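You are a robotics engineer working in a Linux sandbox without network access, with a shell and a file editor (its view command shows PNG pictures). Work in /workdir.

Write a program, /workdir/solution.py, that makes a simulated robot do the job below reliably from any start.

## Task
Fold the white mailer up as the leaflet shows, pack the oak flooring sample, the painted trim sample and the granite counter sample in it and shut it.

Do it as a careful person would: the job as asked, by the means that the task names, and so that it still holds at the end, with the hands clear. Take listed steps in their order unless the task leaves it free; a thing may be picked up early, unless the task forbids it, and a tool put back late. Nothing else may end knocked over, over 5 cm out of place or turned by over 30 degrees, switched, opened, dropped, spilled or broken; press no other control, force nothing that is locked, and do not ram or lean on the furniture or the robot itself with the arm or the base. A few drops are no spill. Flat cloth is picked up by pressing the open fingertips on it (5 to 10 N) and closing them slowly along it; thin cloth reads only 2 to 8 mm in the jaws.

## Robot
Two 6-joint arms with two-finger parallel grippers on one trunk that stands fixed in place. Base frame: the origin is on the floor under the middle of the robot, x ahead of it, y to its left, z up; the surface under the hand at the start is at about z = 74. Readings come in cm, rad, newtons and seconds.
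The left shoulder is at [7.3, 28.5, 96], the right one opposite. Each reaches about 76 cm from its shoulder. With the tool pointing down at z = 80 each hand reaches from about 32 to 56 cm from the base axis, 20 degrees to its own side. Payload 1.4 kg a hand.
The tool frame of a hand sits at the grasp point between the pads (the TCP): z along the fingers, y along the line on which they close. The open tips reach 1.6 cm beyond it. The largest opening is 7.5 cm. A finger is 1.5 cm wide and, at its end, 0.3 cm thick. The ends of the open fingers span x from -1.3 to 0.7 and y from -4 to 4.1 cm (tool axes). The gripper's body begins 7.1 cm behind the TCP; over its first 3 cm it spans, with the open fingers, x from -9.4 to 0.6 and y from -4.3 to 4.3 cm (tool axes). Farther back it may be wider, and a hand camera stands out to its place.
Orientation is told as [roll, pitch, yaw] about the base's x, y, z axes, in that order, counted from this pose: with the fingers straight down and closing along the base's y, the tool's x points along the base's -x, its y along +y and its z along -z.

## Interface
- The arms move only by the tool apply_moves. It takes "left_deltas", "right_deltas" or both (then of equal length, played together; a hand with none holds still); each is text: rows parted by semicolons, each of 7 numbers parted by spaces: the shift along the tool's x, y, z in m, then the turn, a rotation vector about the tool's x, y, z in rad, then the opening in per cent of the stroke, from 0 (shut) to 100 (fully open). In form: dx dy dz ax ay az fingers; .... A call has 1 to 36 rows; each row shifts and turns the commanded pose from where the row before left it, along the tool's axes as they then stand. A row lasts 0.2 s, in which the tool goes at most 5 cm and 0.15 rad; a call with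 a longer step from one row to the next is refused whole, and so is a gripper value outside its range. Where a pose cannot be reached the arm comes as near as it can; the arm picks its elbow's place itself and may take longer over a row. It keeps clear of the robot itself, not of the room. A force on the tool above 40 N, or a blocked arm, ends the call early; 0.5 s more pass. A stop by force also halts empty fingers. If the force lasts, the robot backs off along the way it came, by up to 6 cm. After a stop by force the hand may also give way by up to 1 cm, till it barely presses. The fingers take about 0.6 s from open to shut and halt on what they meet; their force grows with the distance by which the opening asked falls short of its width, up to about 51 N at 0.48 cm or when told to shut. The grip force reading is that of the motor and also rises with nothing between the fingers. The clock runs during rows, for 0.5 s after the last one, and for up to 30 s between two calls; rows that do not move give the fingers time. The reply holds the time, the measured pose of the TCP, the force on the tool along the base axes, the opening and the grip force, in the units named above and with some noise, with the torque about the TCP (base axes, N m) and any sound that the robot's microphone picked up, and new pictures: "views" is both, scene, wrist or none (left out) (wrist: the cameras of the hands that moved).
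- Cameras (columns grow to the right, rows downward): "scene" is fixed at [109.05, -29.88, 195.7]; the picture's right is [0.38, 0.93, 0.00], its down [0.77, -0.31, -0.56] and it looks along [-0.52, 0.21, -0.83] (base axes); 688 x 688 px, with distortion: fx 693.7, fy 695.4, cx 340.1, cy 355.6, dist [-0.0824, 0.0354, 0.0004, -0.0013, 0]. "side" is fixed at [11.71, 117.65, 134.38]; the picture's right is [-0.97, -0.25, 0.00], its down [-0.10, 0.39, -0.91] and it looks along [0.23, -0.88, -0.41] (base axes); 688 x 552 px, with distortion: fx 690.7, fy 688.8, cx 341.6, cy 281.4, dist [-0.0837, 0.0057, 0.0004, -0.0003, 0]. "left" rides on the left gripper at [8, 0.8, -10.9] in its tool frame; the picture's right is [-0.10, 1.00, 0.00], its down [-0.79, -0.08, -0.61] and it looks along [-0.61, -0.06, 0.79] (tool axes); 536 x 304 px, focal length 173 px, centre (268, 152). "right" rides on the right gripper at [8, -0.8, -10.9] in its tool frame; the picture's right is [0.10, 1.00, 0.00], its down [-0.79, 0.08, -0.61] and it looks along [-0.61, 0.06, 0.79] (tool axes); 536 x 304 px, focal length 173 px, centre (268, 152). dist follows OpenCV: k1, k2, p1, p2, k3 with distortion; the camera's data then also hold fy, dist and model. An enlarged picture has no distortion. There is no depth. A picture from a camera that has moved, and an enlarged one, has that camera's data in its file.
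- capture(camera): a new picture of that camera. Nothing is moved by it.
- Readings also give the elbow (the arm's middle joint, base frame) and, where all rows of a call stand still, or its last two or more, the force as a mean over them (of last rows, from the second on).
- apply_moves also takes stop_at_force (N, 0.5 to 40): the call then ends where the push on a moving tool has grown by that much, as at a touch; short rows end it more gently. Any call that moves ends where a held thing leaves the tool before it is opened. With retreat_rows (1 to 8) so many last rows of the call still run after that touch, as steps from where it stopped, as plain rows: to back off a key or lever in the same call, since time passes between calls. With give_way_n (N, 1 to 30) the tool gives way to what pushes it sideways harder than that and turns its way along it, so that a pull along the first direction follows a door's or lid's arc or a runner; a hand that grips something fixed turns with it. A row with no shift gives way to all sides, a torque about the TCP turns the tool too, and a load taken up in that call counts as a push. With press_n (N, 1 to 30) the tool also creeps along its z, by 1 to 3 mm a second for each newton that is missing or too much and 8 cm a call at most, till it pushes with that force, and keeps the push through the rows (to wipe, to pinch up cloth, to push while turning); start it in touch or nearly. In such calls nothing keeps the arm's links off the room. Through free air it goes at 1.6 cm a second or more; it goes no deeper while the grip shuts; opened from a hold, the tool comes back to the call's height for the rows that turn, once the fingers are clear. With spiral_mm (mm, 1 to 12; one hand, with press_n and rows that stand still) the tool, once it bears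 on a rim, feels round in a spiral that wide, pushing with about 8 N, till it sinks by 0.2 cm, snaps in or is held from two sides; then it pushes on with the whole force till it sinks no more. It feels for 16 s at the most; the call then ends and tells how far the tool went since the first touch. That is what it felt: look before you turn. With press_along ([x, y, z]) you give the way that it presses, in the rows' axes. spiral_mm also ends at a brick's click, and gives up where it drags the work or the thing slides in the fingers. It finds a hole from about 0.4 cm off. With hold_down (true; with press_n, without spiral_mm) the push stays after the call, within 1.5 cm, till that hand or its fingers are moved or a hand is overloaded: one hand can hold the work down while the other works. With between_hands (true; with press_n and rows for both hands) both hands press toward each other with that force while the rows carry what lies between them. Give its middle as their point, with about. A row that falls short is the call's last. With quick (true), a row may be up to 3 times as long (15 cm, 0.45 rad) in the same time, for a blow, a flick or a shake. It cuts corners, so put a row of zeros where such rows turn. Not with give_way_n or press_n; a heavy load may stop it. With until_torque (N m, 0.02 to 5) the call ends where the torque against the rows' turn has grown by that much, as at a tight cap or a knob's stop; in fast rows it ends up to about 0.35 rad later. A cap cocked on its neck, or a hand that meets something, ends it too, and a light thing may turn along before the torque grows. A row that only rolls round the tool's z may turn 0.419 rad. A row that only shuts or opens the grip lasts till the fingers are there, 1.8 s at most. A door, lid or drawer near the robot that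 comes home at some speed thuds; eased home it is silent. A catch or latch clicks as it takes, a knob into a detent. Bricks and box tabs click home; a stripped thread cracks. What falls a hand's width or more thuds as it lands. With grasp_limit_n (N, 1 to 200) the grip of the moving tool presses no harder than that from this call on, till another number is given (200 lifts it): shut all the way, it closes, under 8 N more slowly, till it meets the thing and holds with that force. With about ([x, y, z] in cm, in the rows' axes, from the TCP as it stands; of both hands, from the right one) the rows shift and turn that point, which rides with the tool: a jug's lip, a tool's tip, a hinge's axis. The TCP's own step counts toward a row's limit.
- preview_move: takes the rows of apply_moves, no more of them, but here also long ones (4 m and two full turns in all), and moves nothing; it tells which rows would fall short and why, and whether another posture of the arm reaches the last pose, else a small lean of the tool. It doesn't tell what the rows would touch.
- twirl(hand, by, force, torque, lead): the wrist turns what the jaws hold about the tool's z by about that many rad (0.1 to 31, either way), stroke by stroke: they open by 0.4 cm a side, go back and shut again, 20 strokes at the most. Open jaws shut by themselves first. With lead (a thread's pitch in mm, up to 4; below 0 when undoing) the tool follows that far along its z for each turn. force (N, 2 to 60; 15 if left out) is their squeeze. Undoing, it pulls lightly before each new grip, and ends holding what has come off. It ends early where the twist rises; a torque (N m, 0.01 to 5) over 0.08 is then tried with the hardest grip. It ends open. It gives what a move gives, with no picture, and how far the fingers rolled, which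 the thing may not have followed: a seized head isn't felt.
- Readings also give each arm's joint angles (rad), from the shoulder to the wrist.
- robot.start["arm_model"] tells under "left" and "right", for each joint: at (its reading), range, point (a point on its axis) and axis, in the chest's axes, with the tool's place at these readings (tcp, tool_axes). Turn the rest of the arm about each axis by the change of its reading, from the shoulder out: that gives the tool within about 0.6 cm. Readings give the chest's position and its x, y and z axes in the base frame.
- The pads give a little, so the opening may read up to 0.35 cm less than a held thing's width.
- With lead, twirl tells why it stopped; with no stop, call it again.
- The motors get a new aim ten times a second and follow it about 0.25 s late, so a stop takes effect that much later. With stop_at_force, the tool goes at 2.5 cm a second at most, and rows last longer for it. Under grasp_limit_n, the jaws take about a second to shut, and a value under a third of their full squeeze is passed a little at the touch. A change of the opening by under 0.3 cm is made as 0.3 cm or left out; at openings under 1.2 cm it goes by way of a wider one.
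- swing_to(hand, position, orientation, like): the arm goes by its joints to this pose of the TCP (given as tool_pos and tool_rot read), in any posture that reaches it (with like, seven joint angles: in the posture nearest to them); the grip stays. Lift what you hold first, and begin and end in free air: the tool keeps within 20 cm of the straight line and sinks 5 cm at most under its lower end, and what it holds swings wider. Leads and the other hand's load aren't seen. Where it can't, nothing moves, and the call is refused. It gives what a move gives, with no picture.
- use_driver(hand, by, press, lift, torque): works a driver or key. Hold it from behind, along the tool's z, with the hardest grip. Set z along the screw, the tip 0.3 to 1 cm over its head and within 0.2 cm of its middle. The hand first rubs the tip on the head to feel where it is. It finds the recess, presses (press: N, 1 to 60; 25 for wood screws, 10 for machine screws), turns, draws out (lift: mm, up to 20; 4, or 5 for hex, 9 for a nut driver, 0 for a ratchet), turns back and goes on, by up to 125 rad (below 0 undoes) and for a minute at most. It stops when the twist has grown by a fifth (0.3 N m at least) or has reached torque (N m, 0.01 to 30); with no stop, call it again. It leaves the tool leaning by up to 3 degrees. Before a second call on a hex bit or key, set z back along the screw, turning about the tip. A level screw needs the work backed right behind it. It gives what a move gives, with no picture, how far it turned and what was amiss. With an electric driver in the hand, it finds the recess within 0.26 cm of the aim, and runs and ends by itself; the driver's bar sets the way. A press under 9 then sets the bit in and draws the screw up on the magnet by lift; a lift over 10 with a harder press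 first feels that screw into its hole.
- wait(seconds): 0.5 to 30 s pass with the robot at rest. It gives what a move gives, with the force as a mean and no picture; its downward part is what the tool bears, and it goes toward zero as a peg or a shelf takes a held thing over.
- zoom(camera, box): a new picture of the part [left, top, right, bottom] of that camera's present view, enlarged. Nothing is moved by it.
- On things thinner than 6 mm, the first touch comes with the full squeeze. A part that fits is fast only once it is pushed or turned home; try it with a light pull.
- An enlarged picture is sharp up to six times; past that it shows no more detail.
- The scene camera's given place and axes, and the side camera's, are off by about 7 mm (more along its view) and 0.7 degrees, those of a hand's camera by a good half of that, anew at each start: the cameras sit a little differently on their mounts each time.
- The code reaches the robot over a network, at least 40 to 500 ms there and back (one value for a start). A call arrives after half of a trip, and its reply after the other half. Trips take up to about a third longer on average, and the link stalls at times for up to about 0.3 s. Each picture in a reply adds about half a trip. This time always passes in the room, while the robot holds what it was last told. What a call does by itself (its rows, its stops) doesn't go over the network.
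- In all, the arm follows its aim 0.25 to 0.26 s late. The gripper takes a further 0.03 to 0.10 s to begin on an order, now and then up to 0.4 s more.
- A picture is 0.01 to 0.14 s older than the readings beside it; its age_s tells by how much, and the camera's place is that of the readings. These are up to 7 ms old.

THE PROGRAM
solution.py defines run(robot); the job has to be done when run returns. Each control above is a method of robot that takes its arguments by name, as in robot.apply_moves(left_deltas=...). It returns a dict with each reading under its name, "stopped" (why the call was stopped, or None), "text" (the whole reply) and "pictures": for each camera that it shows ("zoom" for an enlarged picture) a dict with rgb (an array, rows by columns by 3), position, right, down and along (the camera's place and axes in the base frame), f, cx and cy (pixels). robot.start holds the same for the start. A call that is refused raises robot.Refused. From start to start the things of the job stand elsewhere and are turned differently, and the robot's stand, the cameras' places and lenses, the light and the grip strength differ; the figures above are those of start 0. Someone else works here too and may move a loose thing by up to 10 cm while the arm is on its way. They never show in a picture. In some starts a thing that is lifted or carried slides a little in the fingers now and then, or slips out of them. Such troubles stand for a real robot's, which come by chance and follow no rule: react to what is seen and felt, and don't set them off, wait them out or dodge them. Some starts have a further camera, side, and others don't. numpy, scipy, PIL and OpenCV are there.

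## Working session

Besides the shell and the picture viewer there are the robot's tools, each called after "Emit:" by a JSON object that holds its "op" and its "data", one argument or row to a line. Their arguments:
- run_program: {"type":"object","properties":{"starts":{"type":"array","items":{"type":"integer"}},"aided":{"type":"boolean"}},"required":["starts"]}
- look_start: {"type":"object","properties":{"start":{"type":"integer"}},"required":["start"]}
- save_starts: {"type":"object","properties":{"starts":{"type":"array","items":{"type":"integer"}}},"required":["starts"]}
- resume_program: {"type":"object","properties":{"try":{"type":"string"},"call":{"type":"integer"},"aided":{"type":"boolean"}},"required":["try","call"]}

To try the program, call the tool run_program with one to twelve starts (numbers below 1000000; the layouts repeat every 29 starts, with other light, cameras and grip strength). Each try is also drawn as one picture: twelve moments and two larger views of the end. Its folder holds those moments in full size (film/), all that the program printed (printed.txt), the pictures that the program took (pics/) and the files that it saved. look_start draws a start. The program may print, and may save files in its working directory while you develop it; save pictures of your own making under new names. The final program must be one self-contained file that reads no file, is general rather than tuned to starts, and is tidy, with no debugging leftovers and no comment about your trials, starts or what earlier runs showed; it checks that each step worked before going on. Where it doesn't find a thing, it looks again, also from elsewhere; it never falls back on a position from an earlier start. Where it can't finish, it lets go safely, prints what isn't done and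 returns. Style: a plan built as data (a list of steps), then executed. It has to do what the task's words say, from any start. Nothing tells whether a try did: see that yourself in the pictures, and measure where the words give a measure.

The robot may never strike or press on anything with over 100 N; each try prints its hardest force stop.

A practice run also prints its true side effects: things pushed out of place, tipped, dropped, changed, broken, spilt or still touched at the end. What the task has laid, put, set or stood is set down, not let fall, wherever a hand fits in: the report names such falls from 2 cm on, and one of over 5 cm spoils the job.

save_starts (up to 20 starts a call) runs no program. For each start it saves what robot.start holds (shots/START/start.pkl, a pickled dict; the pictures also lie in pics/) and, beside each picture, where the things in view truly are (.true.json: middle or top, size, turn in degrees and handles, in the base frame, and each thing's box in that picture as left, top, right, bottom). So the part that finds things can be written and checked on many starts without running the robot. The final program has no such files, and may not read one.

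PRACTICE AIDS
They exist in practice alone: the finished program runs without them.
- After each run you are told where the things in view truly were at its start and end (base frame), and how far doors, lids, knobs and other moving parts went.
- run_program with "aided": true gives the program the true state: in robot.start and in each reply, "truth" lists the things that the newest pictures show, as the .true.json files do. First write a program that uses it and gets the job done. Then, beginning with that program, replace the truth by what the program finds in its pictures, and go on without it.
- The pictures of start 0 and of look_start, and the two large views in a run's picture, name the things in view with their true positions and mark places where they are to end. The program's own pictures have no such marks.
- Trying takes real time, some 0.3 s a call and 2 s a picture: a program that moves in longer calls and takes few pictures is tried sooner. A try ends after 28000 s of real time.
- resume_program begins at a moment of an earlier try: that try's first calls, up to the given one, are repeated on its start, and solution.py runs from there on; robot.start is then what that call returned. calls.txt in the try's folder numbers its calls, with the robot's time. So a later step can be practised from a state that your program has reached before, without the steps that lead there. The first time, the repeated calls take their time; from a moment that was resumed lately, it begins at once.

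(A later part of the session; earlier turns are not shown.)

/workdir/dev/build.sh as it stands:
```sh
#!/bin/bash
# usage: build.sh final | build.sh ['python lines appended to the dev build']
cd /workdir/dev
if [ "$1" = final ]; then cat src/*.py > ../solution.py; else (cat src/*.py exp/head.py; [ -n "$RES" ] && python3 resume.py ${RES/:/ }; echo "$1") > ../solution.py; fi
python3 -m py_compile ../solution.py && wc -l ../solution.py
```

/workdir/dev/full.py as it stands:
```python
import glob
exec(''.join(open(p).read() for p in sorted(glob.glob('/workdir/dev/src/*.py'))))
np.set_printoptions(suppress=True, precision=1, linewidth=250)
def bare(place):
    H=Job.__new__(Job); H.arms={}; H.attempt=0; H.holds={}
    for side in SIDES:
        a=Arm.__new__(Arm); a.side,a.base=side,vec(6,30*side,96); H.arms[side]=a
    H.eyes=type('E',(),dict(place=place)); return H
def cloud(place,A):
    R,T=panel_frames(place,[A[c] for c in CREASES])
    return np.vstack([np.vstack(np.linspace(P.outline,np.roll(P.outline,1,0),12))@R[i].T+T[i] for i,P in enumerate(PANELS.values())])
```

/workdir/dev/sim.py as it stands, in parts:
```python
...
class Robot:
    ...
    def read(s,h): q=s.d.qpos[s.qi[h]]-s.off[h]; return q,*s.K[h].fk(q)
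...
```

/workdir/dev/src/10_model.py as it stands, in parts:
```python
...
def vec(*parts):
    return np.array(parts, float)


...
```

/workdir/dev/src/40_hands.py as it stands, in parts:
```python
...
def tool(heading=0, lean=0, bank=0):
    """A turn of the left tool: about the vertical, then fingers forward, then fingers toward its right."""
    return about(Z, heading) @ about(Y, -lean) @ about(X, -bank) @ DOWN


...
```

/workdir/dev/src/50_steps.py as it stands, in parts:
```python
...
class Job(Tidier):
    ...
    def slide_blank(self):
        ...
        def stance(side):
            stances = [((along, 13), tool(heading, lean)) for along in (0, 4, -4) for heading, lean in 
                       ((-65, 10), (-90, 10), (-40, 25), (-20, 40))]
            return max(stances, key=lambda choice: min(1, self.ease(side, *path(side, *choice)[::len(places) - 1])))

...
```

```bash
cd /workdir/dev; cat src/45_samples.py
```

```text
# ---------------------------------------------------------------- room to work in, and the samples

Grip = namedtuple("Grip", "side place lean bank", defaults=[0])
Grip.__doc__ = """A hand across a sample; the place is that of a mailer whose floor the sample would lie on, lengthwise.

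The hand leans along the sample, and banks away from the lid.
"""
PACKING_LEANS, ALL_LEANS = (25, 32, 40), (12, 0, 25, 32, 40, -8, -16, -25)
# The fingers' turns for hooking a sample, by lean and roll, and how much worse than the others each one bites.
HOOKS = [(tool(0, lean) @ about(Z, roll), drawback) for lean, roll, drawback in (
    (20, 0, 0), (32, 0, 0), (40, 0, 0), (47, 0, 0), (-10, 60, 0), (-30, 60, 0), (50, 30, 1), (52, 70, 3.5))]


def rim_points(name, place):
    """Points round a sample at a place."""
    outline = placed(sample_outline(name), place)
    return np.vstack(np.linspace(outline, np.roll(outline, 1, 0), 5, endpoint=False))


def cells_at(cells, points):
    rows, columns = (np.clip(np.round((points[..., n] - GRID[0, 0, n]) / CELL), 0, cells.shape[n] - 1).astype(int) for n in (0, 1))
    return cells[rows, columns]


def room_in(cells):
    """For each cell, the distance to the nearest one that is not free; below 0 within those."""
    inside, outside = (cv2.distanceTransform(np.uint8(part), cv2.DIST_L2, 5) for part in (cells, ~cells))
    return CELL * (inside - outside)


def way(start, end, count):
    """Places from one to another that keep a blank's far end back as long as they can."""
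    places, shares = np.linspace(start, end, count), np.linspace(0, 1, count)
    places[:, 0] = start[0] + (end[0] - start[0]) * (shares ** 2 if end[0] > start[0] else 1 - (1 - shares) ** 2)
    return places


def strokes(name):
    """Straight pushes on a sample's sides, in its own frame: the fingertip's two ends, and the sample's places cm by cm."""
    for turn, (depth, span) in zip((0, 90, 180, 270), [SAMPLES[name][:2], SAMPLES[name][1::-1]] * 2):
        for offset, veer, _ in corners(np.linspace(2 - span / 2, span / 2 - 2, 3), (-25, 0, 25), 0):
            point, start = placed([(-depth / 2, offset), (-depth / 2 - 1.6, offset)], (0, 0, turn))
            step, places = placed(X, (0, 0, turn + veer)), [np.zeros(3)]
            while len(places) < 8 and abs(places[-1][2] - veer) < 35:
                lever = vec(*(point - places[-1][:2]), 0)
                spin = cross(lever, (*step, 0)) / (np.hypot(depth, span) ** 2 / 13 + lever @ lever)
                point = point + step
                places.append(places[-1] + (*step, 0) - cross(spin, lever) + np.degrees(spin))
                if len(places) > 3:
                    yield (start, start + len(places) * step), np.array(places)


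class Tidier(Hands):
    """Chooses where to work, and handles the samples."""

    def __init__(self, robot):
        super().__init__(robot)
        self.table = self.work = self.bench = None
        self.way_back, self.over_box = [], False

    def choose_places(self):
        """Finds the things, and a place for the folding where both arms reach well and the blank lies on bare table."""
        def cost(place):
            return (np.maximum(0, 1 - cells_at(room, placed(rim, place))).sum() / 2
                    + abs(place[0] - 36.5) + abs(place[1]) / 2 + abs(place[2]) / 2)

        self.locate(*SAMPLES)
        self.table = self.eyes.free_table()
        room, rim = room_in(self.table), MARK_POINT[MARK_POINT[:, 0] > -7]
        self.work = min(corners(np.arange(34.5, 42.1, 0.5), np.arange(-17, 18), np.arange(-16, 17, 4)), key=cost)
        require(cells_at(room, placed(rim, self.work)).min() > -6, "the table has no room for the blank where both arms reach")
        x, y, heading = self.work
        self.bench = vec(np.clip(x + 1, 38, 42), y - np.clip(y / 2, -4.5, 4.5), heading)

    def needed_room(self):
        """The cells that the blank passes over, and those beside it that the hands need."""
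        beside = vec((-13, 27), (11, 27), (11, -27), (-13, -27))
        return (footprint([placed(panel.outline, place) for panel in PANELS.values()
                           for place in (*way(self.eyes.place, self.work, 6), self.bench)], 1.5)
                | footprint([placed(beside, place) for place in (self.work, self.bench)])
                | (np.abs(seen_from(self.bench, GRID)[..., 1]) < 20))

    def side_of(self, place):
        return LEFT if place[1] > self.bench[1] else RIGHT

    def bare_table(self, name):
        """The cells that are free for a sample."""
        return self.table & ~footprint([self.eyes.outline(other) for other in self.eyes.samples if other != name], 1)

    def grip_key(self, grip, height, gap=FULL_GAP, **more):
        at = (grip.bank / 10, 0, 0.25 + 0.55 * abs(sin(grip.lean)) + 2.7 * sin(grip.bank) + height)
        return self.key(grip.side, at, about(Y, -grip.bank) @ tool(-90, grip.lean), gap, place=grip.place, **more)

    def standing_rims(self):
        rims = self.eyes.rims()
        return rims[rims[:, 2] > TABLE + 1.2]

    def ease_at(self, name, side, key):
        """The room that a hand has at a key by a sample, with the mailer and the other samples round it."""
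        others = [np.c_[rim_points(other, place), np.full(20, TABLE + THICKNESS)]
                  for other, place in self.eyes.samples.items() if other != name]
        return min(self.ease(side, key, key._replace(position=key.position + 6 * Z)),
                   clearance(key, self.standing_rims()) - 1.5, *(clearance(key, points) - 0.4 for points in others))

    def best_grip(self, name, place, leans):
        """The easiest grip on a sample at a place, with the first of the leans that leaves room enough; or None."""
        side = self.side_of(place)
        grips = [Grip(side, vec(*place[:2], wrapped(place[2] + turn - 90 * side) + 90 * side), lean)
                 for lean in leans for turn in (90, -90)]
        eases = [min(1, self.ease_at(name, side, self.grip_key(grip, 0))) for grip in grips]
        return grips[np.argmax(eases)] if max(eases) > 0 else None

    def parking(self, name, grip, keep_out):
        """The grip with which to put a sample down, near by, where it is out of the way and easy to pack."""
        arm, room = self.arms[grip.side], room_in(self.bare_table(name) & ~keep_out)
        places = corners(np.arange(28, 58, 1.5), grip.side * np.arange(22, 58, 1.5), np.arange(-30, 151, 30) * grip.side)
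        rooms = np.array([cells_at(room, placed(rim_points(name, (0, 0, 90)), place)).min() for place in places])
        costs = (np.linalg.norm(places[:, :2] - grip.place[:2], axis=1) + np.abs(places[:, 2] - grip.place[2]) / 20
                 + 12 * np.maximum(0, 2.5 - rooms) + np.maximum(0, np.linalg.norm(places[:, :2] - arm.base[:2], axis=1) - 44))
        for place in places[np.argsort(costs)[:300]]:
            goal, later = grip._replace(place=place), self.best_grip(name, place + (0, 0, 90), PACKING_LEANS[:1])
            if (later and self.ease_at(name, goal.side, self.grip_key(goal, 0)) > 0.3
                    and self.ease(later.side, self.grip_key(later, 0), self.grip_key(later, 6)) > 1.2):
                return goal
        raise Trouble("there is no room for the " + name)

    def find_sample(self, name, around=13):
        """Looks for a sample where it should be, or else all over the table; tells whether the first look found it."""
        self.eyes.look(name, around)
        found = self.eyes.find_again(name, around)
        if not found:
            self.locate(name)
        return found

    def travel_over_table(self, side, key):
        """Takes one hand to a key beside the mailer, round its standing parts."""
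        if self.eyes.rims()[:, 2].max() > TABLE + 9:
            self.rest(10)
        self.travel({side: key}, 7)

    def approach(self, name, side, key):
        """Brings a hand to a key over a sample; tells whether that still lies where it was seen."""
        before = self.eyes.samples[name]
        self.travel_over_table(side, key)
        if not self.find_sample(name):
            self.travel_over_table(side, key)
        return np.linalg.norm((self.eyes.samples[name] - before) * (1, 1, 0.125)) < 2.5

    def hover(self, name, *choices):
        """Brings a hand over a sample, with one of the first choice of leans that allows a grip; gives the grip or None."""
        def choose():
            return next(filter(None, (self.best_grip(name, self.eyes.samples[name], leans) for leans in choices)), None)

        for _ in range(4):
            grip, before = choose(), self.eyes.samples[name]
            if grip is None:
                return None
            if self.approach(name, grip.side, self.grip_key(grip, 6)):
                return grip._replace(place=grip.place + self.eyes.samples[name] - before)
        raise Trouble("the %s does not stay where it is seen" % name)

    def grasp(self, name, grip):
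        self.move(grip.side, self.grip_key(grip, 3), self.grip_key(grip, 0, pace=1.2), *[self.grip_key(grip, 0, 0)] * 3, grasp_limit_n=60)
        self.check_load(name, grip.side)
        self.way_back = [(grip.side, self.arms[grip.side].key)]

    def check_load(self, name, side):
        require(abs(self.arms[side].gap - SAMPLES[name].width) < 0.7, "the %s is not in the jaws" % name)

    def convey(self, name, side, *keys):
        self.move(side, *keys, carrying=True)
        self.check_load(name, side)
        self.way_back += [(side, key) for key in keys]

    def skim(self, grip, goal):
        """Keys that take a sample to above another place, just high enough to clear the others.

        Where the straight way brings the hand near the robot's beam or the mailer, it swerves, or turns late or early.
        """
        def path(swerve, powers):
            places = grip.place + (goal.place - grip.place) * shares ** powers + grip.side * swerve * sin(180 * shares) * Y
            return [self.grip_key(grip._replace(place=place), 2.3, 0) for place in places]

        def lack(keys):
            rooms = vec(*(min(self.ease(grip.side, key), clearance(key, standing) - 1.5) for key in keys))
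            return np.square(np.maximum(0, 1.8 - rooms)).sum()

        shares, standing = np.linspace(0, 1, 3 + int(apart(grip.place, goal.place) / 3))[:, None], self.standing_rims()
        ways = [(swerve, powers) for swerve in (0, 4, 8) for powers in vec((1, 1, 1), (1, 1, 2.5), (0.4, 1, 1), (0.4, 1, 2), (1, 1, 0.45))]
        return [self.grip_key(grip, 2.3, 0, pace=1.2), *path(*min(ways, key=lambda way: way[0] / 8 + lack(path(*way))))]

    def set_down(self, name, grip, height, gap):
        """Lowers the sample till it bears on what is at that height, and opens the jaws."""
        low = self.grip_key(grip, height, 0, pace=0.6)
        self.convey(name, grip.side, self.grip_key(grip, height + 1, 0, pace=1.8))
        for force in (3, 6):
            self.convey(name, grip.side, low, low._replace(push=-force * Z))
            rest = (self.arms[grip.side].pose()[0] - low.position)[2]
            if rest < 0.5:
                break
        require(height + rest < 4.8, "the %s does not go down" % name)
        self.way_back = []
        self.move(grip.side, *[self.grip_key(grip, height + max(0, rest), gap)] * 4)

    def put_back(self):
        """Takes a sample that is still in the jaws back to where it came from."""
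        keys, self.way_back = self.way_back, []
        if keys and self.arms[keys[0][0]].gap > 4:
            self.move(keys[0][0], *(key._replace(pace=1.5) for _, key in keys[::-1]))
            self.over_box = False

    def hook_key(self, side, point, hook, height=0, **more):
        """The key with the fingertips at a point of the table, leaning on the line from the shoulder."""
        heading = np.degrees(np.arctan2(*(point - self.arms[side].base[:2])[::-1]))
        return self.key(side, (0, 0, 0.4 + height), hook, place=(*point, heading), **more)

    def best_stroke(self, name, side):
        """The push within reach that takes a sample over bare table farthest toward where it is easily gripped."""
        def cost(start, path):
            places = [vec(*placed(on, place), place[2] + on[2]) for on in path[2:]]
            room = min(cells_at(rooms, placed(start, place)), *(cells_at(rooms, rim_points(name, on)).min() for on in places))
            away = places[-1][:2] - self.arms[side].base[:2]
            askew = abs(placed(Y, (0, 0, places[-1][2])) @ unit(away))
            return abs(np.linalg.norm(away) - 42) + 2 * askew + 2 * max(0, 0.5 - room)

        place = self.eyes.samples[name]
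        rooms = room_in(self.bare_table(name) & ~footprint([placed(panel.outline, self.eyes.place) for panel in PANELS.values()]))
        pushes = [(cost(ends[0], path), ends, path[-1]) for ends, path in strokes(name)]
        choices = [(price + drawback, ends, hook, goal) for price, ends, goal in pushes for hook, drawback in HOOKS]
        for _, ends, hook, goal in sorted(choices, key=lambda choice: choice[0])[:len(choices) // 2]:
            keys = [self.hook_key(side, end, hook) for end in placed(ends, place)]
            if self.ease(side, *keys) > -0.4 and min(self.ease_at(name, side, key) for key in keys) > -0.4:
                return ends, hook, goal
        raise Trouble("the %s is out of reach" % name)

    def nudge(self, name):
        """Hooks the shut fingers behind a sample that no grip reaches, and pushes it some way along the table."""
        def key(point, height=0, **more):
            return self.hook_key(side, point, hook, height, **more)

        def drawn_back(point):
            high = key(point, 2, gap=FULL_GAP)
            return high._replace(position=high.position - 8 * high.turn[:, 2])

        side = self.side_of(self.eyes.samples[name])
        ends, hook, goal = self.best_stroke(name, side)
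        if self.approach(name, side, drawn_back(placed(ends[0], self.eyes.samples[name]))):
            place = self.eyes.samples[name]
            start, end = placed(ends, place)
            self.move(side, key(start, 3.5), key(start, pace=0.9),
                      *(key(point, push=-2.5 * Z, pace=0.9) for point in (start, start, start, end, end)),
                      key(end), key(end, 4), drawn_back(end))
            self.eyes.samples[name] = vec(*placed(goal, place), place[2] + goal[2])
            self.find_sample(name)
            require(apart(self.eyes.samples[name], place) > 1.5, "the %s does not follow the fingers" % name)

    def shift(self, name, keep_out):
        """Brings a sample nearer, or parks it outside of some cells."""
        grip = self.hover(name, ALL_LEANS)
        if grip is None:
            return self.nudge(name)
        goal = self.parking(name, grip, keep_out)
        self.grasp(name, grip)
        self.convey(name, grip.side, *self.skim(grip, goal))
        self.set_down(name, goal, 0, FULL_GAP)
        self.move(grip.side, self.grip_key(goal, 6, pace=2))
        self.eyes.samples[name] = goal.place + (0, 0, 90)
        self.find_sample(name)

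    def make_room(self):
        """Parks the samples that lie in the way, the nearest first, and those that would be hard to pack."""
        keep_out = self.needed_room()
        for _ in range(12):
            awkward = [name for name, place in self.eyes.samples.items()
                       if cells_at(keep_out, rim_points(name, place)).any() or not self.best_grip(name, place, PACKING_LEANS)]
            if not awkward:
                return
            self.shift(min(awkward, key=lambda name: self.eyes.samples[name][0]), keep_out)
        raise Trouble("the %s is still in the way" % awkward[0])
```

```bash
cd /workdir/dev; cat f19b.py; cat keys.py | head -60; cat src/20_arm.py
```

```text
from full import *
import pickle, collections, sys
K=pickle.load(open('keys.pkl','rb'))
G=collections.OrderedDict()
for names,side,place,keys in K:
    top=names[-1]
    if top in('choose_places','make_room','pack','lay_out_blank','back_off'): continue
    if 'slide_blank' in names or 'rest' in names: continue
    nm=[n for n in names[::-1] if n not in('move','travel','reach')]
    G.setdefault(('>'.join(nm[:3]),side),[]).extend((Key(*k),place,names) for k in keys)
places=[eval(a) for a in sys.argv[1:]]
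def leaned(k,place,lean):
    R=about(about(Z,place[2])@Y,-lean); tip=k.position+k.turn@FINGERTIP
    return k._replace(position=tip+R@(k.position-tip),turn=R@k.turn)
print(' '*54,*['%22s'%(','.join(map(str,p))) for p in places])
for (top,side),L in G.items():
    row=[]
    for p in places:
        H=bare(vec(*p)); ref=L[0][1]; ks=[moved(k,ref,vec(*p)) for k,pl,n in L[::max(1,len(L)//25)]]
        e=[H.ease(side,*[leaned(k,p,l) for k in ks]) for l in (0,15,30,45)]
        row.append(' |'+''.join('%5.1f'%x for x in (e if e[0]<0.5 else e[:1])).ljust(20))
    print('%-51s %2d'%(top,side),*row)
"""records every key in the box frame on the stand-in"""
import sys,os,pickle; sys.path.insert(0,'/workdir/dev'); import sim, numpy as np, lay
s=int(sys.argv[1]); d='/tmp/keys%d'%s; os.makedirs(d,exist_ok=True); os.chdir(d); os.system('rm -f %s/*'%d)
p,S=lay.layout(s); r=sim.Robot(box=p,samples={n:q for n,(q,_) in S.items()},edge=lay.EDGE[s],crease=1.3,pics=True,err=1.,seed=s); r.every=0
g={'__name__':'sol'}; exec(open('/workdir/solution.py').read(),g)
K=[]; mv=g['Rig'].move
def move(self,paths,*a,**k):
    f=sys._getframe(1); names=[]; job=None
    while f:
        if isinstance(f.f_locals.get('self'),g['Hands']): names.append(f.f_code.co_name); job=f.f_locals['self']
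        f=f.f_back
    for side,keys in paths.items():
        keys=list(keys)
        K.append((names,side,job.eyes.place,[tuple(x) for x in (keys[-1:] if names[0]=='travel' else keys)]))
    return mv(self,paths,*a,**k)
g['Rig'].move=move
g['run'](r); pickle.dump(K,open('/workdir/dev/keys.pkl','wb'))
os.system('grep -E "^==|TROUBLE" log.txt | cut -c1-150')
# ---------------------------------------------------------------- the arms

DOWN = np.diag([-1.0, 1.0, -1.0])
FINGERTIP = vec(0, 0, 1.6)
FULL_GAP = 7.5

Key = namedtuple("Key", "position turn gap push pace lever", defaults=[FINGERTIP])
Key.__doc__ = "A TCP pose, the jaws' gap, the force to exert, the cm per row on the way and the tool's point that exerts it."


class Arm:
    """Kinematics and joint springs of one arm, and what it was last told."""

    UPPER, FORE, KINK, WRIST, TOOL = 26.4, 25.224, 0.2402, 7.41, vec(4.43, 0, 16.61)
    LOW = vec(-2.58, -1.535, 0.035, -1.535, -1.535, -2.059)
    HIGH = vec(2.58, 2.059, 3.054, 1.535, 1.535, 2.059)
    STIFFNESS = vec(7000, 6900, 6300, 1570, 1280, 1120)
    FRICTION = vec(22, 50, 46, 10, 9, 5)

    def __init__(self, side, reply):
        self.side, self.name, self.base = side, NAME[side], vec(6, 30 * side, 96)
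        self.offset = np.zeros(6)
        self.trim = np.zeros(6)
        self.lead = np.zeros(6)
        self.adrift = False
        self.read(reply)
        self.take_over(self.gap)
        if np.linalg.norm(rotvec(self.told[1] @ DOWN)) < 0.04:
            self.told = (self.told[0], DOWN)

    def read(self, reply):
        self.reading = (np.array(reply[self.name + "_tool_pos"], float),
                        Rotation.from_euler("xyz", reply[self.name + "_tool_rot"]).as_matrix() @ DOWN)
        self.joints = self.solve(*self.reading)[0]
        self.gap = reply[self.name + "_gripper_width"]
        self.force = np.array(reply[self.name + "_force"], float)

    @property
    def loaded(self):
        """Whether the jaws are shut on something as wide as a sample."""
        return bool(self.key.gap < 1 and self.gap > 4)

    def take_over(self, gap):
        """Goes on from where the arm stands."""
        self.told = self.reading
        self.key = Key(*self.pose(), gap, np.zeros(3), 3)
        self.aim = self.joints + self.offset

    def fall_back(self, before, after, lack):
        """Goes on from a row that ended short by so many cm and rad."""
        (position, turn), self.key, self.aim = after
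        shift, spin = (capped(back, most) for back, most in zip((before[0][0] - position, rotvec(turn.T @ before[0][1])), lack))
        self.told, self.adrift = (position + shift, turn @ rotation(spin)), True

    def pose(self):
        return self.chain(self.joints + self.offset)[:2]

    def chain(self, q):
        """The TCP's position and turn, and a point on each joint's axis with that axis."""
        out = vec(np.cos(q[0]), np.sin(q[0]), 0)
        across = vec(-out[1], out[0], 0)

        def ray(angle):
            return np.sin(angle) * out + np.cos(angle) * Z

        shoulder = self.base + 2 * out
        elbow = shoulder + self.UPPER * ray(q[1])
        pitch = elbow + self.FORE * ray(q[1] + q[2] - self.KINK)
        link, yaw_axis = ray(q[1:4].sum()), ray(q[1:4].sum() + np.pi / 2)
        wrist = pitch + self.WRIST * link
        z = np.cos(q[4]) * link + np.sin(q[4]) * cross(yaw_axis, link)
        x = np.cos(q[5]) * yaw_axis + np.sin(q[5]) * cross(z, yaw_axis)
        turn = np.column_stack([x, cross(z, x), z])
        return (wrist + turn @ self.TOOL, turn, np.array([self.base, shoulder, elbow, pitch, wrist, wrist]),
                np.array([Z, across, across, across, yaw_axis, z]))

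    def solve(self, position, turn):
        """The joint angles of a pose, and by how many rad they keep off the nearest limit."""
        wrist, z = position - turn @ self.TOOL - self.base, turn[:, 2]
        swing = np.arctan2(wrist[1], wrist[0])
        out = vec(np.cos(swing), np.sin(swing), 0)
        yaw = -np.arcsin(np.clip(z @ vec(-out[1], out[0], 0), -1, 1))
        dip = np.arctan2(z @ out, z[2]) % (2 * np.pi)
        yaw_axis = np.cos(dip) * out - np.sin(dip) * Z
        roll = np.arctan2(turn[:, 0] @ cross(z, yaw_axis), turn[:, 0] @ yaw_axis)
        far, high = wrist @ out - 2 - self.WRIST * np.sin(dip), wrist[2] - self.WRIST * np.cos(dip)
        span = np.hypot(far, high)
        bend = np.arccos(np.clip((span ** 2 - self.UPPER ** 2 - self.FORE ** 2) / (2 * self.UPPER * self.FORE), -1, 1))
        lift = np.arctan2(far, high) - np.arctan2(self.FORE * np.sin(bend), self.UPPER + self.FORE * np.cos(bend))
        q = vec(swing, lift, bend + self.KINK, dip - lift - bend - self.KINK, yaw, roll)
        return q, min((q - self.LOW).min(), (self.HIGH - q).min(), (self.UPPER + self.FORE - span) / 10)

    def torques(self, q, key):
        position, turn, points, axes = self.chain(q)
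        return np.cross(axes, position + turn @ key.lever - points) @ key.push

    def row(self, key):
        """The row that brings the true hand to the key, allowing for soft joints and their friction."""
        q = self.solve(key.position, key.turn)[0]
        slack = self.FRICTION / self.STIFFNESS
        self.lead = np.clip(self.lead + q - self.aim, -slack, slack)
        order = q - self.offset + self.trim + self.lead + self.torques(q, key) / self.STIFFNESS
        position, turn = self.chain(np.clip(order, self.LOW + 0.01, self.HIGH - 0.01))[:2]
        shift, spin = self.told[1].T @ (position - self.told[0]), rotvec(self.told[1].T @ turn)
        shift, spin = np.round(capped(shift / 100, 0.049), 5), np.round(capped(spin, 0.148), 5)
        self.told = (self.told[0] + self.told[1] @ shift * 100, self.told[1] @ rotation(spin))
        self.key, self.aim = key, q
        return " ".join("%.5f" % v for v in (*shift, *spin)) + " %.1f" % min(100, 100 * key.gap / FULL_GAP)

    def between(self, keys):
        """One key for each row on straight lines through the keys."""
        rows, last = [], self.key
        for key in keys:
            spin = rotvec(last.turn.T @ key.turn)
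            count = int(max(1, *np.ceil([np.linalg.norm(key.position - last.position) / key.pace - 1e-6,
                                         np.linalg.norm(spin) / 0.13, np.linalg.norm(key.push - last.push) / 6,
                                         abs(key.gap - last.gap) / 2.6])))
            for share in np.arange(1, count + 1) / count:
                position, gap, push = (a + (b - a) * share for a, b in (
                    (last.position, key.position), (last.gap, key.gap), (last.push, key.push)))
                rows.append(key._replace(position=position, turn=last.turn @ rotation(spin * share), gap=gap, push=push))
            last = key
        return rows

    def swing(self, start, end):
        """Keys from one pose to another by the joints."""
        a, b = self.solve(start.position, start.turn)[0], self.solve(end.position, end.turn)[0]
        coarse = [self.chain(q)[:2] for q in np.linspace(a, b, 9)]
        rows = [8 * max(np.linalg.norm(p - q) / 4.2, np.linalg.norm(rotvec(r.T @ s)) / 0.125) for (p, r), (q, s) in zip(coarse, coarse[1:])]
        count = int(1 + max(*rows, *np.abs(b - a) / 0.18))
        return [Key(*self.chain(a + (b - a) * share)[:2], start.gap + (end.gap - start.gap) * share, end.push, 4.5)
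                for share in np.arange(1, count + 1) / count]


class Rig:
    """Plays keys on the two arms."""

    def __init__(self, robot):
        self.robot, self.reply, self.clicks = robot, robot.start, 0
        self.arms = {side: Arm(side, robot.start) for side in SIDES}

    def take(self, reply):
        self.reply = reply
        self.clicks += (reply.get("heard") or "").count("click")
        for arm in self.arms.values():
            arm.read(reply)
        return reply

    def move(self, paths, carrying=False, repeats=3, **options):
        """Plays a list of keys on each of the given sides, together.

        Card that gives way in the jaws ends a call like a lost load; unless a load is carried, the move goes on.
        """
        rows = {side: self.arms[side].between(keys) for side, keys in paths.items()}
        count = max(map(len, rows.values()))
        rows = {side: keys + keys[-1:] * (count - len(keys)) for side, keys in rows.items()}
        for first in range(0, count, 36):
            deltas, trail = {}, {}
            for side, keys in rows.items():
                arm = self.arms[side]
                trail[side], texts = [(arm.told, arm.key, arm.aim)], []
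                for key in keys[first:first + 36]:
                    texts.append(arm.row(key))
                    trail[side].append((arm.told, arm.key, arm.aim))
                deltas[NAME[side] + "_deltas"] = ";".join(texts)
            reply = self.take(self.robot.apply_moves(**deltas, **options))
            if reply["stopped"]:
                for side, arm in self.arms.items():
                    arm.told, arm.adrift = arm.reading, True
                    if side in rows:
                        arm.take_over(arm.key.gap)
                given = re.search(r"row (\d+).*held thing left", reply["stopped"])
                if carrying or not given:
                    raise Trouble(reply["stopped"])
                done = min(first + int(given[1]), count - 1)
                rest = {side: [arm.key] for side, arm in self.arms.items() if arm.key.push.any()}
                for side, keys in rows.items():
                    self.arms[side].key, rest[side] = keys[done], keys[done:]
                return self.move(rest, repeats=repeats - (count == 1), **options) if repeats else None
            short = re.findall(r"(left|right) hand out of reach.*?row (\d+).*?short by ([\d.]+) cm and ([\d.]+) rad", reply["text"])
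            if short:
                row, lacks = min(int(found[1]) for found in short), {name: (float(cm), float(rad)) for name, _, cm, rad in short}
                for side in rows:
                    self.arms[side].fall_back(trail[side][row - 1], trail[side][row], lacks.get(NAME[side], (0, 0)))
                raise Trouble("the %s hand fell short" % short[0][0])

    def allows(self, side, *keys):
        """Whether an arm can be told these keys; a hard push takes its order far beyond where the hand stands."""
        arm = copy(self.arms[side])
        rows = ";".join(map(arm.row, arm.between(keys)))
        return "fall short" not in self.robot.preview_move(**{arm.name + "_deltas": rows})["text"]

    def settle(self, side):
        """In free air, takes up what the arm lacks to its key. After a stop, it is the last order that is in doubt."""
        arm = self.arms[side]
        if arm.adrift:
            arm.told, arm.adrift = arm.chain(arm.joints + arm.trim + arm.lead)[:2], False
        elif arm.aim[2] > 0.75:
            arm.trim = np.clip(arm.trim + 0.4 * (arm.aim - arm.joints - arm.offset), -0.05, 0.05)

    def wait(self, seconds):
        self.take(self.robot.wait(seconds=seconds))
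```

Emit:
{"op": "look_start", "data": {
  "start": 19
}}

```text
t: 0.0
left_tool_pos: [27.58, -1.82, 94.77]
left_tool_rot: [-0.006, -0.009, -0.003]
left_force: [0.2, -0.2, 0.4]
left_wrist_torque: [0.03, 0.01, -0.02]
left_gripper_width: 7.5
left_gripper_force: 0.1
left_joint angles: [0.887, 0.543, 0.0, 1.258, 1.33, 1.574, 0.885]
left_elbow: [15.89, 17.91, 118.59]
right_tool_pos: [15.71, -54.22, 100.49]
right_tool_rot: [-0.014, 0.009, -0.002]
right_force: [0.3, 0.4, -1.3]
right_wrist_torque: [-0.05, 0.05, 0.02]
right_gripper_width: 7.5
right_gripper_force: 0.1
right_joint angles: [-1.035, 0.026, 0.0, 1.702, 1.407, 1.587, -1.033]
right_elbow: [7.42, -32.3, 122.39]
chest position: [0.0, -0.0, 95.99]
chest axes: [[1.0, 0.0, 0.0], [0.0, 1.0, 0.0], [0.0, 0.0, 1.0]]
pictures: runs/064_start19/pics/000_scene.png, runs/064_start19/pics/000_right.png, runs/064_start19/pics/000_left.png, runs/064_start19/pics/000_side.png
```

View /workdir/runs/064_start19/pics/000_scene.png

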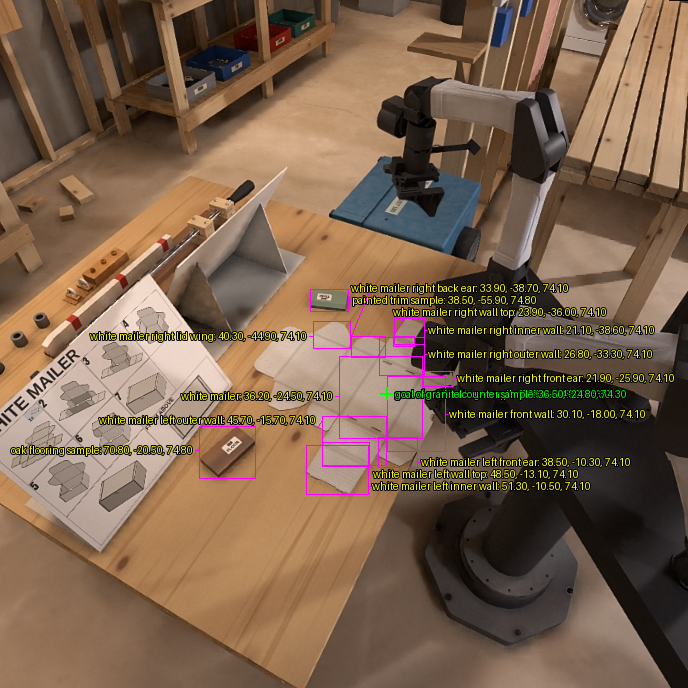

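```bash
cd /workdir/dev; python3 f19b.py 42,-12.5,-16 41,-14,-15 40,-16,-15 39,-14,-16 2>&1 | cut -c1-150
```

```text
                                                                 42,-12.5,-16             41,-14,-15             40,-16,-15             39,-14,-16
fold_back_ear>lift_edge>arrive                       1  | -8.1 -1.7  4.7 10.6  | -7.6 -1.3  5.0 10.7  | -7.8 -1.5  4.6  9.7  | -6.2  0.1  6.4  9.0
fold_back_ear>lift_edge>arrive                      -1  |  6.6                 |  6.7                 |  6.8                 |  7.3               
fold_back_ear>lift_edge                              1  |-11.3 -5.3  0.9  7.1  |-11.0 -5.2  1.0  7.0  |-11.4 -5.6  0.4  6.4  | -9.7 -3.9  2.2  8.2
fold_back_ear>arrive                                 1  | -2.0  4.3 10.2  9.5  | -1.2  5.0 10.9  9.3  | -1.1  5.0 10.8  9.2  |  0.2  6.4 11.9  8.9
fold_back_ear                                        1  | -3.2  2.8  8.1  8.2  | -2.8  3.0  8.2  7.9  | -3.1  2.6  7.7  7.9  | -1.4  4.4  9.6  7.5
lift_inner_wall>lift_edge>arrive                     1  |  1.7                 |  2.5                 |  2.7                 |  3.9               
lift_inner_wall>lift_edge                            1  | -1.8  4.2  9.6  8.3  | -1.6  4.6  9.6  8.0  | -1.5  4.3  9.6  8.0  | -0.0  5.5  9.9  7.4
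fold_back_ear>lift_edge                             -1  |  2.8                 |  2.9                 |  3.1                 |  3.6               
fold_back_ear>arrive                                -1  |  9.7                 |  9.4                 |  9.2                 |  9.9               
fold_back_ear                                       -1  |  9.5                 |  9.4                 |  9.3                 |  9.9               
lift_inner_wall>lift_edge>arrive                    -1  |  7.5                 |  6.4                 |  5.3                 |  4.2               
lift_inner_wall>lift_edge                           -1  |  4.7                 |  4.7                 |  4.6                 |  4.1               
stand_front_wall>crease_front_wall>take_inner_wall  -1  |  5.9                 |  5.3                 |  4.9                 |  4.9               
stand_front_wall>crease_front_wall                   1  |  4.8                 |  5.1                 |  5.2                 |  5.2               
stand_front_wall>crease_front_wall                  -1  | -1.0 -6.7-11.5-14.2  | -1.7 -6.6-11.6-14.5  | -1.3 -6.4-11.9-14.9  | -4.0 -8.0-13.0-15.7
stand_front_wall>arrive                              1  |  8.5                 |  8.8                 |  8.1                 |  7.2               
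stand_front_wall>arrive                             -1  |  9.5                 |  9.5                 |  9.5                 | 10.1               
stand_front_wall                                     1  |  3.2                 |  3.4                 |  2.9                 |  4.7               
fold_front_ear>hold_front_wall                       1  |  8.2                 |  8.4                 |  8.6                 |  8.5               
fold_front_ear                                      -1  |  4.6                 |  3.9                 |  2.7                 |  3.6               
fold_front_ear>hold_front_wall                      -1  |  5.4                 |  5.1                 |  4.8                 |  4.1               
fold_front_ear>release>let_go                        1  |  7.6                 |  8.2                 |  8.4                 |  8.2               
fold_front_ear                                       1  |  3.4                 |  4.4                 |  5.0                 |  4.9               
raise_back_wall>take_back_ear                        1  | -9.8 -3.6  2.7  8.4  | -9.7 -3.6  2.5  8.2  |-10.2 -4.2  1.8  7.4  | -8.4 -2.3  3.8  9.5
raise_back_wall>swing_back_wall                      1  | -9.5 -3.2  1.9 -2.7  | -9.4 -3.2  2.2 -2.6  | -9.9 -3.8  2.1 -2.2  | -8.1 -1.9  1.8 -3.0
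raise_back_wall>take_back_ear>release               -1  |  5.4                 |  5.1                 |  4.8                 |  4.2               
raise_back_wall>take_back_ear                       -1  |  5.1                 |  5.4                 |  5.7                 |  5.8               
raise_back_wall>carry                                1  | 10.5                 | 10.1                 |  9.2                 |  9.5               
raise_back_wall>carry                               -1  |  6.2                 |  6.5                 |  6.9                 |  7.1               
raise_back_wall>release>let_go                       1  | 10.7                 | 10.2                 |  9.9                 |  9.4               
raise_back_wall                                      1  |  3.8                 |  5.6                 |  6.3                 |  6.2               
raise_back_wall>swing_back_wall                     -1  |  5.6                 |  5.0                 |  4.3                 |  4.2               
lock_side>raise_side                                 1  |  4.9                 |  5.7                 |  6.0                 |  5.7               
lock_side>swing_back_wall                           -1  |  5.2                 |  4.6                 |  3.8                 |  3.8               
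lock_side                                            1  | 10.0                 |  9.7                 |  8.7                 |  7.9               
lock_side>seat_side                                  1  | 11.3                 | 10.4                 |  9.5                 |  8.8               
lock_side>raise_side>release                        -1  |  5.2                 |  4.5                 |  3.8                 |  3.8               
lock_side>raise_side                                -1  | -0.5 -4.2 -9.6-13.0  | -1.5 -4.0 -9.7-13.3  | -1.8 -4.3 -9.9-13.8  | -3.6 -5.6-11.5-14.8
lock_side                                           -1  |  2.5                 |  2.1                 |  1.7                 |  1.2               
lock_side>seat_side                                 -1  |  5.0                 |  4.4                 |  3.6                 |  3.6               
place_box>carry                                      1  | 11.5                 | 10.3                 |  9.4                 |  8.8               
place_box>carry                                     -1  |  5.0                 |  4.2                 |  3.5                 |  3.6               
place_box>release>let_go                             1  | 10.1                 |  8.9                 |  7.9                 |  7.1               
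place_box>release>let_go                            -1  |  5.0                 |  4.1                 |  3.1                 |  2.0               
fold_tuck>hold_lid                                   1  | -0.5  1.9  1.8  1.7  |  1.8                 |  2.0                 |  1.9               
fold_tuck>hold_lid                                  -1  |  2.4                 |  2.4                 |  1.4                 |  2.5               
fold_tuck>pinch_wing                                -1  |  2.5                 |  2.4                 |  2.5                 |  2.4               
fold_tuck>pinch_wing>sweep                          -1  |  2.9                 |  2.6                 |  2.5                 |  2.6               
fold_tuck>pinch_wing>sweep                           1  |  2.2                 |  2.4                 |  2.7                 |  2.4               
fold_tuck>pinch_wing                                 1  |  2.2                 |  2.4                 |  2.7                 |  2.4               
fold_tuck>release>let_go                             1  | -2.7  1.5  1.5  1.4  |  0.4  1.9  1.8  1.7  |  1.9                 |  1.6               
fold_tuck>carry                                     -1  |  2.9                 |  2.7                 |  2.5                 |  2.7               
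fold_tuck                                            1  |  1.1                 |  2.4                 |  2.5                 |  3.0               
fold_tuck>sweep                                      1  |  2.6                 |  3.4                 |  3.7                 |  3.4               
fold_tuck>sweep                                     -1  |  2.7                 |  2.5                 |  2.4                 |  2.5               
fold_tuck                                           -1  |  2.7                 |  2.5                 |  2.4                 |  2.5               
fold_wings>pinch_wing                                1  |  2.8                 |  3.0                 |  3.2                 |  3.0               
fold_wings>pinch_wing>sweep                          1  |  3.1                 |  3.4                 |  3.7                 |  3.4               
fold_wings>pinch_wing>sweep                         -1  |  2.5                 |  2.4                 |  2.5                 |  2.4               
fold_wings>pinch_wing                               -1  |  2.5                 |  2.4                 |  2.5                 |  2.4               
fold_wings                                           1  |  2.9                 |  3.2                 |  3.5                 |  3.1               
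fold_wings                                          -1  |  2.5                 |  2.4                 |  1.3                 |  2.5               
fold_wings>square_wings                              1  |  4.0                 |  3.3                 |  2.8                 |  2.5               
fold_wings>square_wings                             -1  | -0.0 -4.3-13.9-18.2  | -0.1 -4.9-15.6-19.1  | -0.5 -6.2-17.4-20.1  | -0.8 -6.1-27.1-28.8
shut_lid>lower_lid                                   1  |  3.1                 |  3.4                 |  3.7                 |  3.4               
shut_lid>lower_lid                                  -1  |  0.9                 | -0.9 -3.2 -6.3-11.4  | -2.4 -5.2 -8.9 -8.7  | -1.7 -4.3 -7.9 -9.5
shut_lid                                             1  |  8.1                 |  8.4                 |  8.6                 |  8.4               
```

```bash
cd /workdir/dev; python3 f19b.py 41,-12.5,-8 41,-12.5,0 42,-12.5,-8 42,-12.5,0 2>&1 | cut -c1-150 | sed -n '1p;26,70p'
```

```text
                                                                  41,-12.5,-8             41,-12.5,0            42,-12.5,-8             42,-12.5,0
raise_back_wall>swing_back_wall                      1  | -6.9 -1.0  2.0 -3.2  | -5.0  0.4  2.1 -3.5  | -7.7 -1.8  2.2 -2.9  | -5.8 -0.3  2.7 -3.2
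raise_back_wall>take_back_ear>release               -1  |  6.0                 |  4.4                 |  6.5                 |  4.4               
raise_back_wall>take_back_ear                       -1  |  5.0                 |  4.6                 |  4.7                 |  4.3               
raise_back_wall>carry                                1  |  9.2                 |  8.0                 |  9.3                 |  8.2               
raise_back_wall>carry                               -1  |  6.0                 |  5.5                 |  5.7                 |  5.0               
raise_back_wall>release>let_go                       1  |  9.3                 |  8.2                 |  9.4                 |  8.3               
raise_back_wall                                      1  |  6.4                 |  6.8                 |  6.4                 |  6.8               
raise_back_wall>swing_back_wall                     -1  |  5.3                 |  5.6                 |  5.7                 |  5.6               
lock_side>raise_side                                 1  |  4.9                 |  3.2                 |  5.1                 |  3.5               
lock_side>swing_back_wall                           -1  |  4.8                 |  5.0                 |  5.2                 |  5.4               
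lock_side                                            1  |  8.5                 |  7.5                 |  9.2                 |  8.4               
lock_side>seat_side                                  1  |  9.4                 |  8.6                 | 10.3                 |  9.3               
lock_side>raise_side>release                        -1  |  4.8                 |  4.9                 |  5.2                 |  5.3               
lock_side>raise_side                                -1  |  1.9                 |  3.1                 |  2.9                 |  3.1               
lock_side                                           -1  |  2.9                 |  3.8                 |  3.3                 |  4.3               
lock_side>seat_side                                 -1  |  4.7                 |  4.9                 |  5.1                 |  5.3               
place_box>carry                                      1  |  9.1                 |  7.9                 | 10.0                 |  8.8               
place_box>carry                                     -1  |  4.4                 |  4.4                 |  4.8                 |  4.8               
place_box>release>let_go                             1  |  7.7                 |  6.5                 |  8.7                 |  7.5               
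place_box>release>let_go                            -1  |  4.6                 |  4.8                 |  5.0                 |  5.2               
fold_tuck>hold_lid                                   1  |  2.1                 |  2.8                 |  2.1                 |  2.7               
fold_tuck>hold_lid                                  -1  |  2.0                 | -0.3 -2.0 -4.1 -7.4  |  2.3                 | -0.1 -1.7 -3.6 -6.5
fold_tuck>pinch_wing                                -1  |  2.4                 |  0.7                 |  2.4                 |  0.9               
fold_tuck>pinch_wing>sweep                          -1  |  2.5                 |  2.4                 |  2.5                 |  2.4               
fold_tuck>pinch_wing>sweep                           1  |  3.0                 |  4.1                 |  2.9                 |  4.0               
fold_tuck>pinch_wing                                 1  |  3.0                 |  4.1                 |  2.9                 |  4.0               
fold_tuck>release>let_go                             1  |  2.0                 |  2.5                 |  2.0                 |  2.4               
fold_tuck>carry                                     -1  |  2.5                 |  2.5                 |  2.5                 |  2.5               
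fold_tuck                                            1  |  3.5                 |  4.6                 |  3.5                 |  4.6               
fold_tuck>sweep                                      1  |  4.1                 |  5.2                 |  4.0                 |  5.1               
fold_tuck>sweep                                     -1  |  2.4                 |  1.3                 |  2.4                 |  1.3               
fold_tuck                                           -1  |  2.4                 |  1.3                 |  2.4                 |  1.3               
fold_wings>pinch_wing                                1  |  3.5                 |  4.5                 |  3.5                 |  4.4               
fold_wings>pinch_wing>sweep                          1  |  4.1                 |  5.3                 |  4.0                 |  5.2               
fold_wings>pinch_wing>sweep                         -1  |  2.5                 | -0.5 -0.8 -1.1 -1.2  |  2.5                 | -0.4 -0.8 -1.0 -1.1
fold_wings>pinch_wing                               -1  |  2.5                 | -0.5 -0.8 -1.1 -1.2  |  2.5                 | -0.4 -0.8 -1.0 -1.1
fold_wings                                           1  |  3.8                 |  5.0                 |  3.7                 |  4.9               
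fold_wings                                          -1  |  2.0                 | -0.6 -2.5 -5.0 -9.1  |  2.3                 | -0.3 -2.1 -4.4 -8.2
fold_wings>square_wings                              1  |  2.4                 |  1.6                 |  2.8                 |  2.1               
fold_wings>square_wings                             -1  |  0.2 -4.5-12.6-16.7  |  0.3 -4.3-12.7-15.9  |  0.6                 |  0.7               
shut_lid>lower_lid                                   1  |  4.0                 |  5.1                 |  4.0                 |  5.1               
shut_lid>lower_lid                                  -1  | -1.7 -4.1 -7.4-10.3  | -3.3 -6.0 -9.7 -8.2  | -1.3 -3.6 -6.8-11.1  | -3.0 -5.7 -9.3 -8.5
shut_lid                                             1  |  9.0                 | 10.1                 |  8.9                 | 10.0               
```

```bash
cd /workdir/dev; python3 - <<'E'
import re
p='src/45_samples.py'; s=open(p).read()
s=s.replace("self.bench = vec(np.clip(x + 1, 38, 42), y - np.clip(y / 2, -4.5, 4.5), heading)","self.bench = vec(np.clip(x + 1, 38, 42), y - np.clip(y / 2, -4.5, 4.5), heading - np.clip(heading, -8, 8))")
open(p,'w').write(s)
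p='src/50_steps.py'; s=open(p).read()
s=s.replace("""            stances = [((along, 13), tool(heading, lean)) for along in (0, 4, -4) for heading, lean in 
                       ((-65, 10), (-90, 10), (-40, 25), (-20, 40))]
""","""            turns = tool(-65, 10), tool(-90, 10), tool(-40, 25), tool(-20, 40)
            stances = [((along, 13), turn) for along in (0, 4, -4) for turn in turns]
""")
open(p,'w').write(s)
E
./build.sh "TRIES=3"; cat exp/head.py | head -120
```

```text
2028 ../solution.py


# ================================================================ development only
import pickle, traceback, time, os
np.set_printoptions(suppress=True, precision=1, linewidth=250)
def log(*a):
    open('log.txt', 'a').write(' '.join(str(x) for x in a) + '\n')
def short(n): return ''.join(w[0] for w in n.split()) if ' ' in n else n
class Tap:
    """Records every call."""
    def __init__(s, robot): s.r = robot; s.start = robot.start; s.Refused = robot.Refused; s.n = 0; s.rec = []; s.T = {}; s.looks = []; s.t = 0; s.pics = 0; s.keep('start', {}, robot.start)
    def keep(s, name, kw, r):
        s.rec.append((name, kw, {k: v for k, v in r.items() if k != 'pictures'})); s.t = r.get('t', s.t)
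        for t in r.get('truth') or []: s.T[t['name'].replace('white mailer ', '').replace('lid wing', 'wing').replace('tuck flap', 'tuck')] = (s.n, t)
    def dump(s): pickle.dump((s.rec, s.looks), open('rec.pkl', 'wb'))
    def __getattr__(s, name):
        f = getattr(s.r, name)
        def call(**kw):
            r = f(**kw); s.n += 1; s.keep(name, kw, r)
            extra = [l for l in r['text'].split('\n') if not l.startswith(('t:', 'left_', 'right_', 'chest', 'truth', 'stops so far')) and 'pics/' not in l and 'joints allow' not in l and l.strip()]
            if extra and name not in ('zoom', 'capture'): log('     call', s.n, '|'.join(extra)[:200])
            return r
        return call
import sys
def caller():
    f = sys._getframe(2); names = []
    while f:
        if isinstance(f.f_locals.get('self'), Hands) and f.f_code.co_name not in ('look', '<genexpr>'): names.append(f.f_code.co_name)
        f = f.f_back
    return '<'.join(names[:2])
_accept, _update, _find, _perform, _run, _back = Eyes.accept, Eyes.update, Eyes.find, perform, run, Job.back_off
shown = {}
def accept(self, fit): self.last = fit; return _accept(self, fit)
def update(self, *a):
    R = self.rig.robot; prior = self.state.copy(), self.covariance.copy(); t0 = time.process_time(); ok = _update(self, *a); f = self.last; out = []
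    for c in CREASES:
        v = f.state[ENTRY[c]]; n, t = R.T.get(c, (-9, {})); t = t.get('now') if n > R.n - 4 else None
        if abs(v - shown.get(c, 0)) > 6 or t is not None and abs(v - t) > 7 and abs(t - shown.get(c + 't', 0)) > 5: shown[c] = v; shown[c + 't'] = t or 0; out.append('%s=%.0f%s' % (short(c), v, '' if t is None else '(%.0f)' % t))
    b = R.T.get('white mailer', (0, None))[1]; d = f.state[PLACE] - vec(*b['centre'][:2], wrapped(b['yaw'] + 90)) if b else 0
    log('  L%d c%d t%.0f %s' % (len(R.looks), R.n, R.t, caller()), 'q%.2f%s' % (f.share, '' if ok else ' LOST'), f.state[PLACE], 'd', d, *out, *(['tilt %.0f' % b['tilt']] if b and (b.get('tilt') or 0) > 3 else []), *(['cpu %.1f' % (time.process_time() - t0)] if time.process_time() - t0 > 2.5 else []))
    R.looks.append(dict(call=R.n, tag=caller(), prior=prior, state=f.state.copy(), args=a, arms={s: (m.joints.copy(), m.gap) for s, m in self.rig.arms.items()}, views=[(cv2.imencode('.jpg', v.rgb, [1, 97, cv2.IMWRITE_JPEG_SAMPLING_FACTOR, cv2.IMWRITE_JPEG_SAMPLING_FACTOR_444])[1], v.f, v.centre, v.position, v.axes, v.part, v.errors) for v in self.views]))
    return ok
def find(self, name, *a):
    ok = _find(self, name, *a); t = self.rig.robot.T.get(name, (0, None))[1]; p = self.samples.get(name, np.zeros(3))
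    log('     find', name[:5], p if ok else 'NONE', *(['d', vec(*(p[:2] - t['centre'][:2]), wrapped(p[2] - t['yaw'], 180))] if t else [])); return ok
def snapshot(job):
    E = job.eyes
    return dict(arms={s: {**m.__dict__, 'key': tuple(m.key)} for s, m in job.arms.items()}, eyes={k: v for k, v in E.__dict__.items() if k not in ('rig', 'views', 'tables', 'last', 'scene')},
                scene={**E.scene, 'rgb': E.scene['rgb'].shape}, job={k: v for k, v in job.__dict__.items() if k not in ('rig', 'arms', 'eyes', 'way_back')}, shown=dict(shown))
states = {}
def perform(job, step, troubles):
    R = job.rig.robot
    def action(job, *a):
        log('==', step.what, *(['attempt', job.attempt] if job.attempt else []), 'call', R.n, 't%.0f' % R.t)
        if step in PLAN: states[R.n] = pickle.dumps({**snapshot(job), 'step': step.what}); pickle.dump(states, open('states.pkl', 'wb'))
        try: step.action(job, *a)
        except troubles as e:
            tb = traceback.extract_tb(e.__traceback__)
            log('  TROUBLE', e, '@', '>'.join(f.name for f in tb[1:] if f.name != 'require'), 'call', R.n, *['| %s tip %s gap %.2f F %s' % (NAME[s][0], job.tip(s), m.gap, m.force) for s, m in job.arms.items()]); raise
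        finally: R.dump()
        if step.action is Job.choose_places: log('     work', job.work, 'bench', job.bench)
    if STOP and step.what.startswith(STOP): raise KeyboardInterrupt
    return _perform(job, step._replace(action=action, tries=min(step.tries, TRIES)), troubles)
Eyes.accept, Eyes.update, Eyes.find = accept, update, find
STATE, STOP, TRIES = None, None, 9
def run(robot):
    R = Tap(robot)
    try:
        if STATE is None: return _run(R)
        S = pickle.loads(STATE); job = Job.__new__(Job); job.rig = Rig(R); job.arms = job.rig.arms; job.eyes = E = Eyes.__new__(Eyes); job.way_back = []
        job.__dict__.update(S['job']); E.__dict__.update(S['eyes'], rig=job.rig, views=[], tables=[], scene={**S['scene'], 'rgb': np.zeros(S['scene']['rgb'], np.uint8)}); shown.update(S['shown'])
        for s, a in S['arms'].items(): job.arms[s].__dict__.update({**a, 'key': Key(*a['key'])})
        for step in PLAN[[p.what for p in PLAN].index(S['step']):]:
            if perform(job, step, (Trouble, robot.Refused)): return log('GAVE UP')
    except KeyboardInterrupt: log('STOP')
    except Exception: log(traceback.format_exc())
    finally: R.dump(); log('END t%.0f calls %d' % (R.t, R.n))
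```

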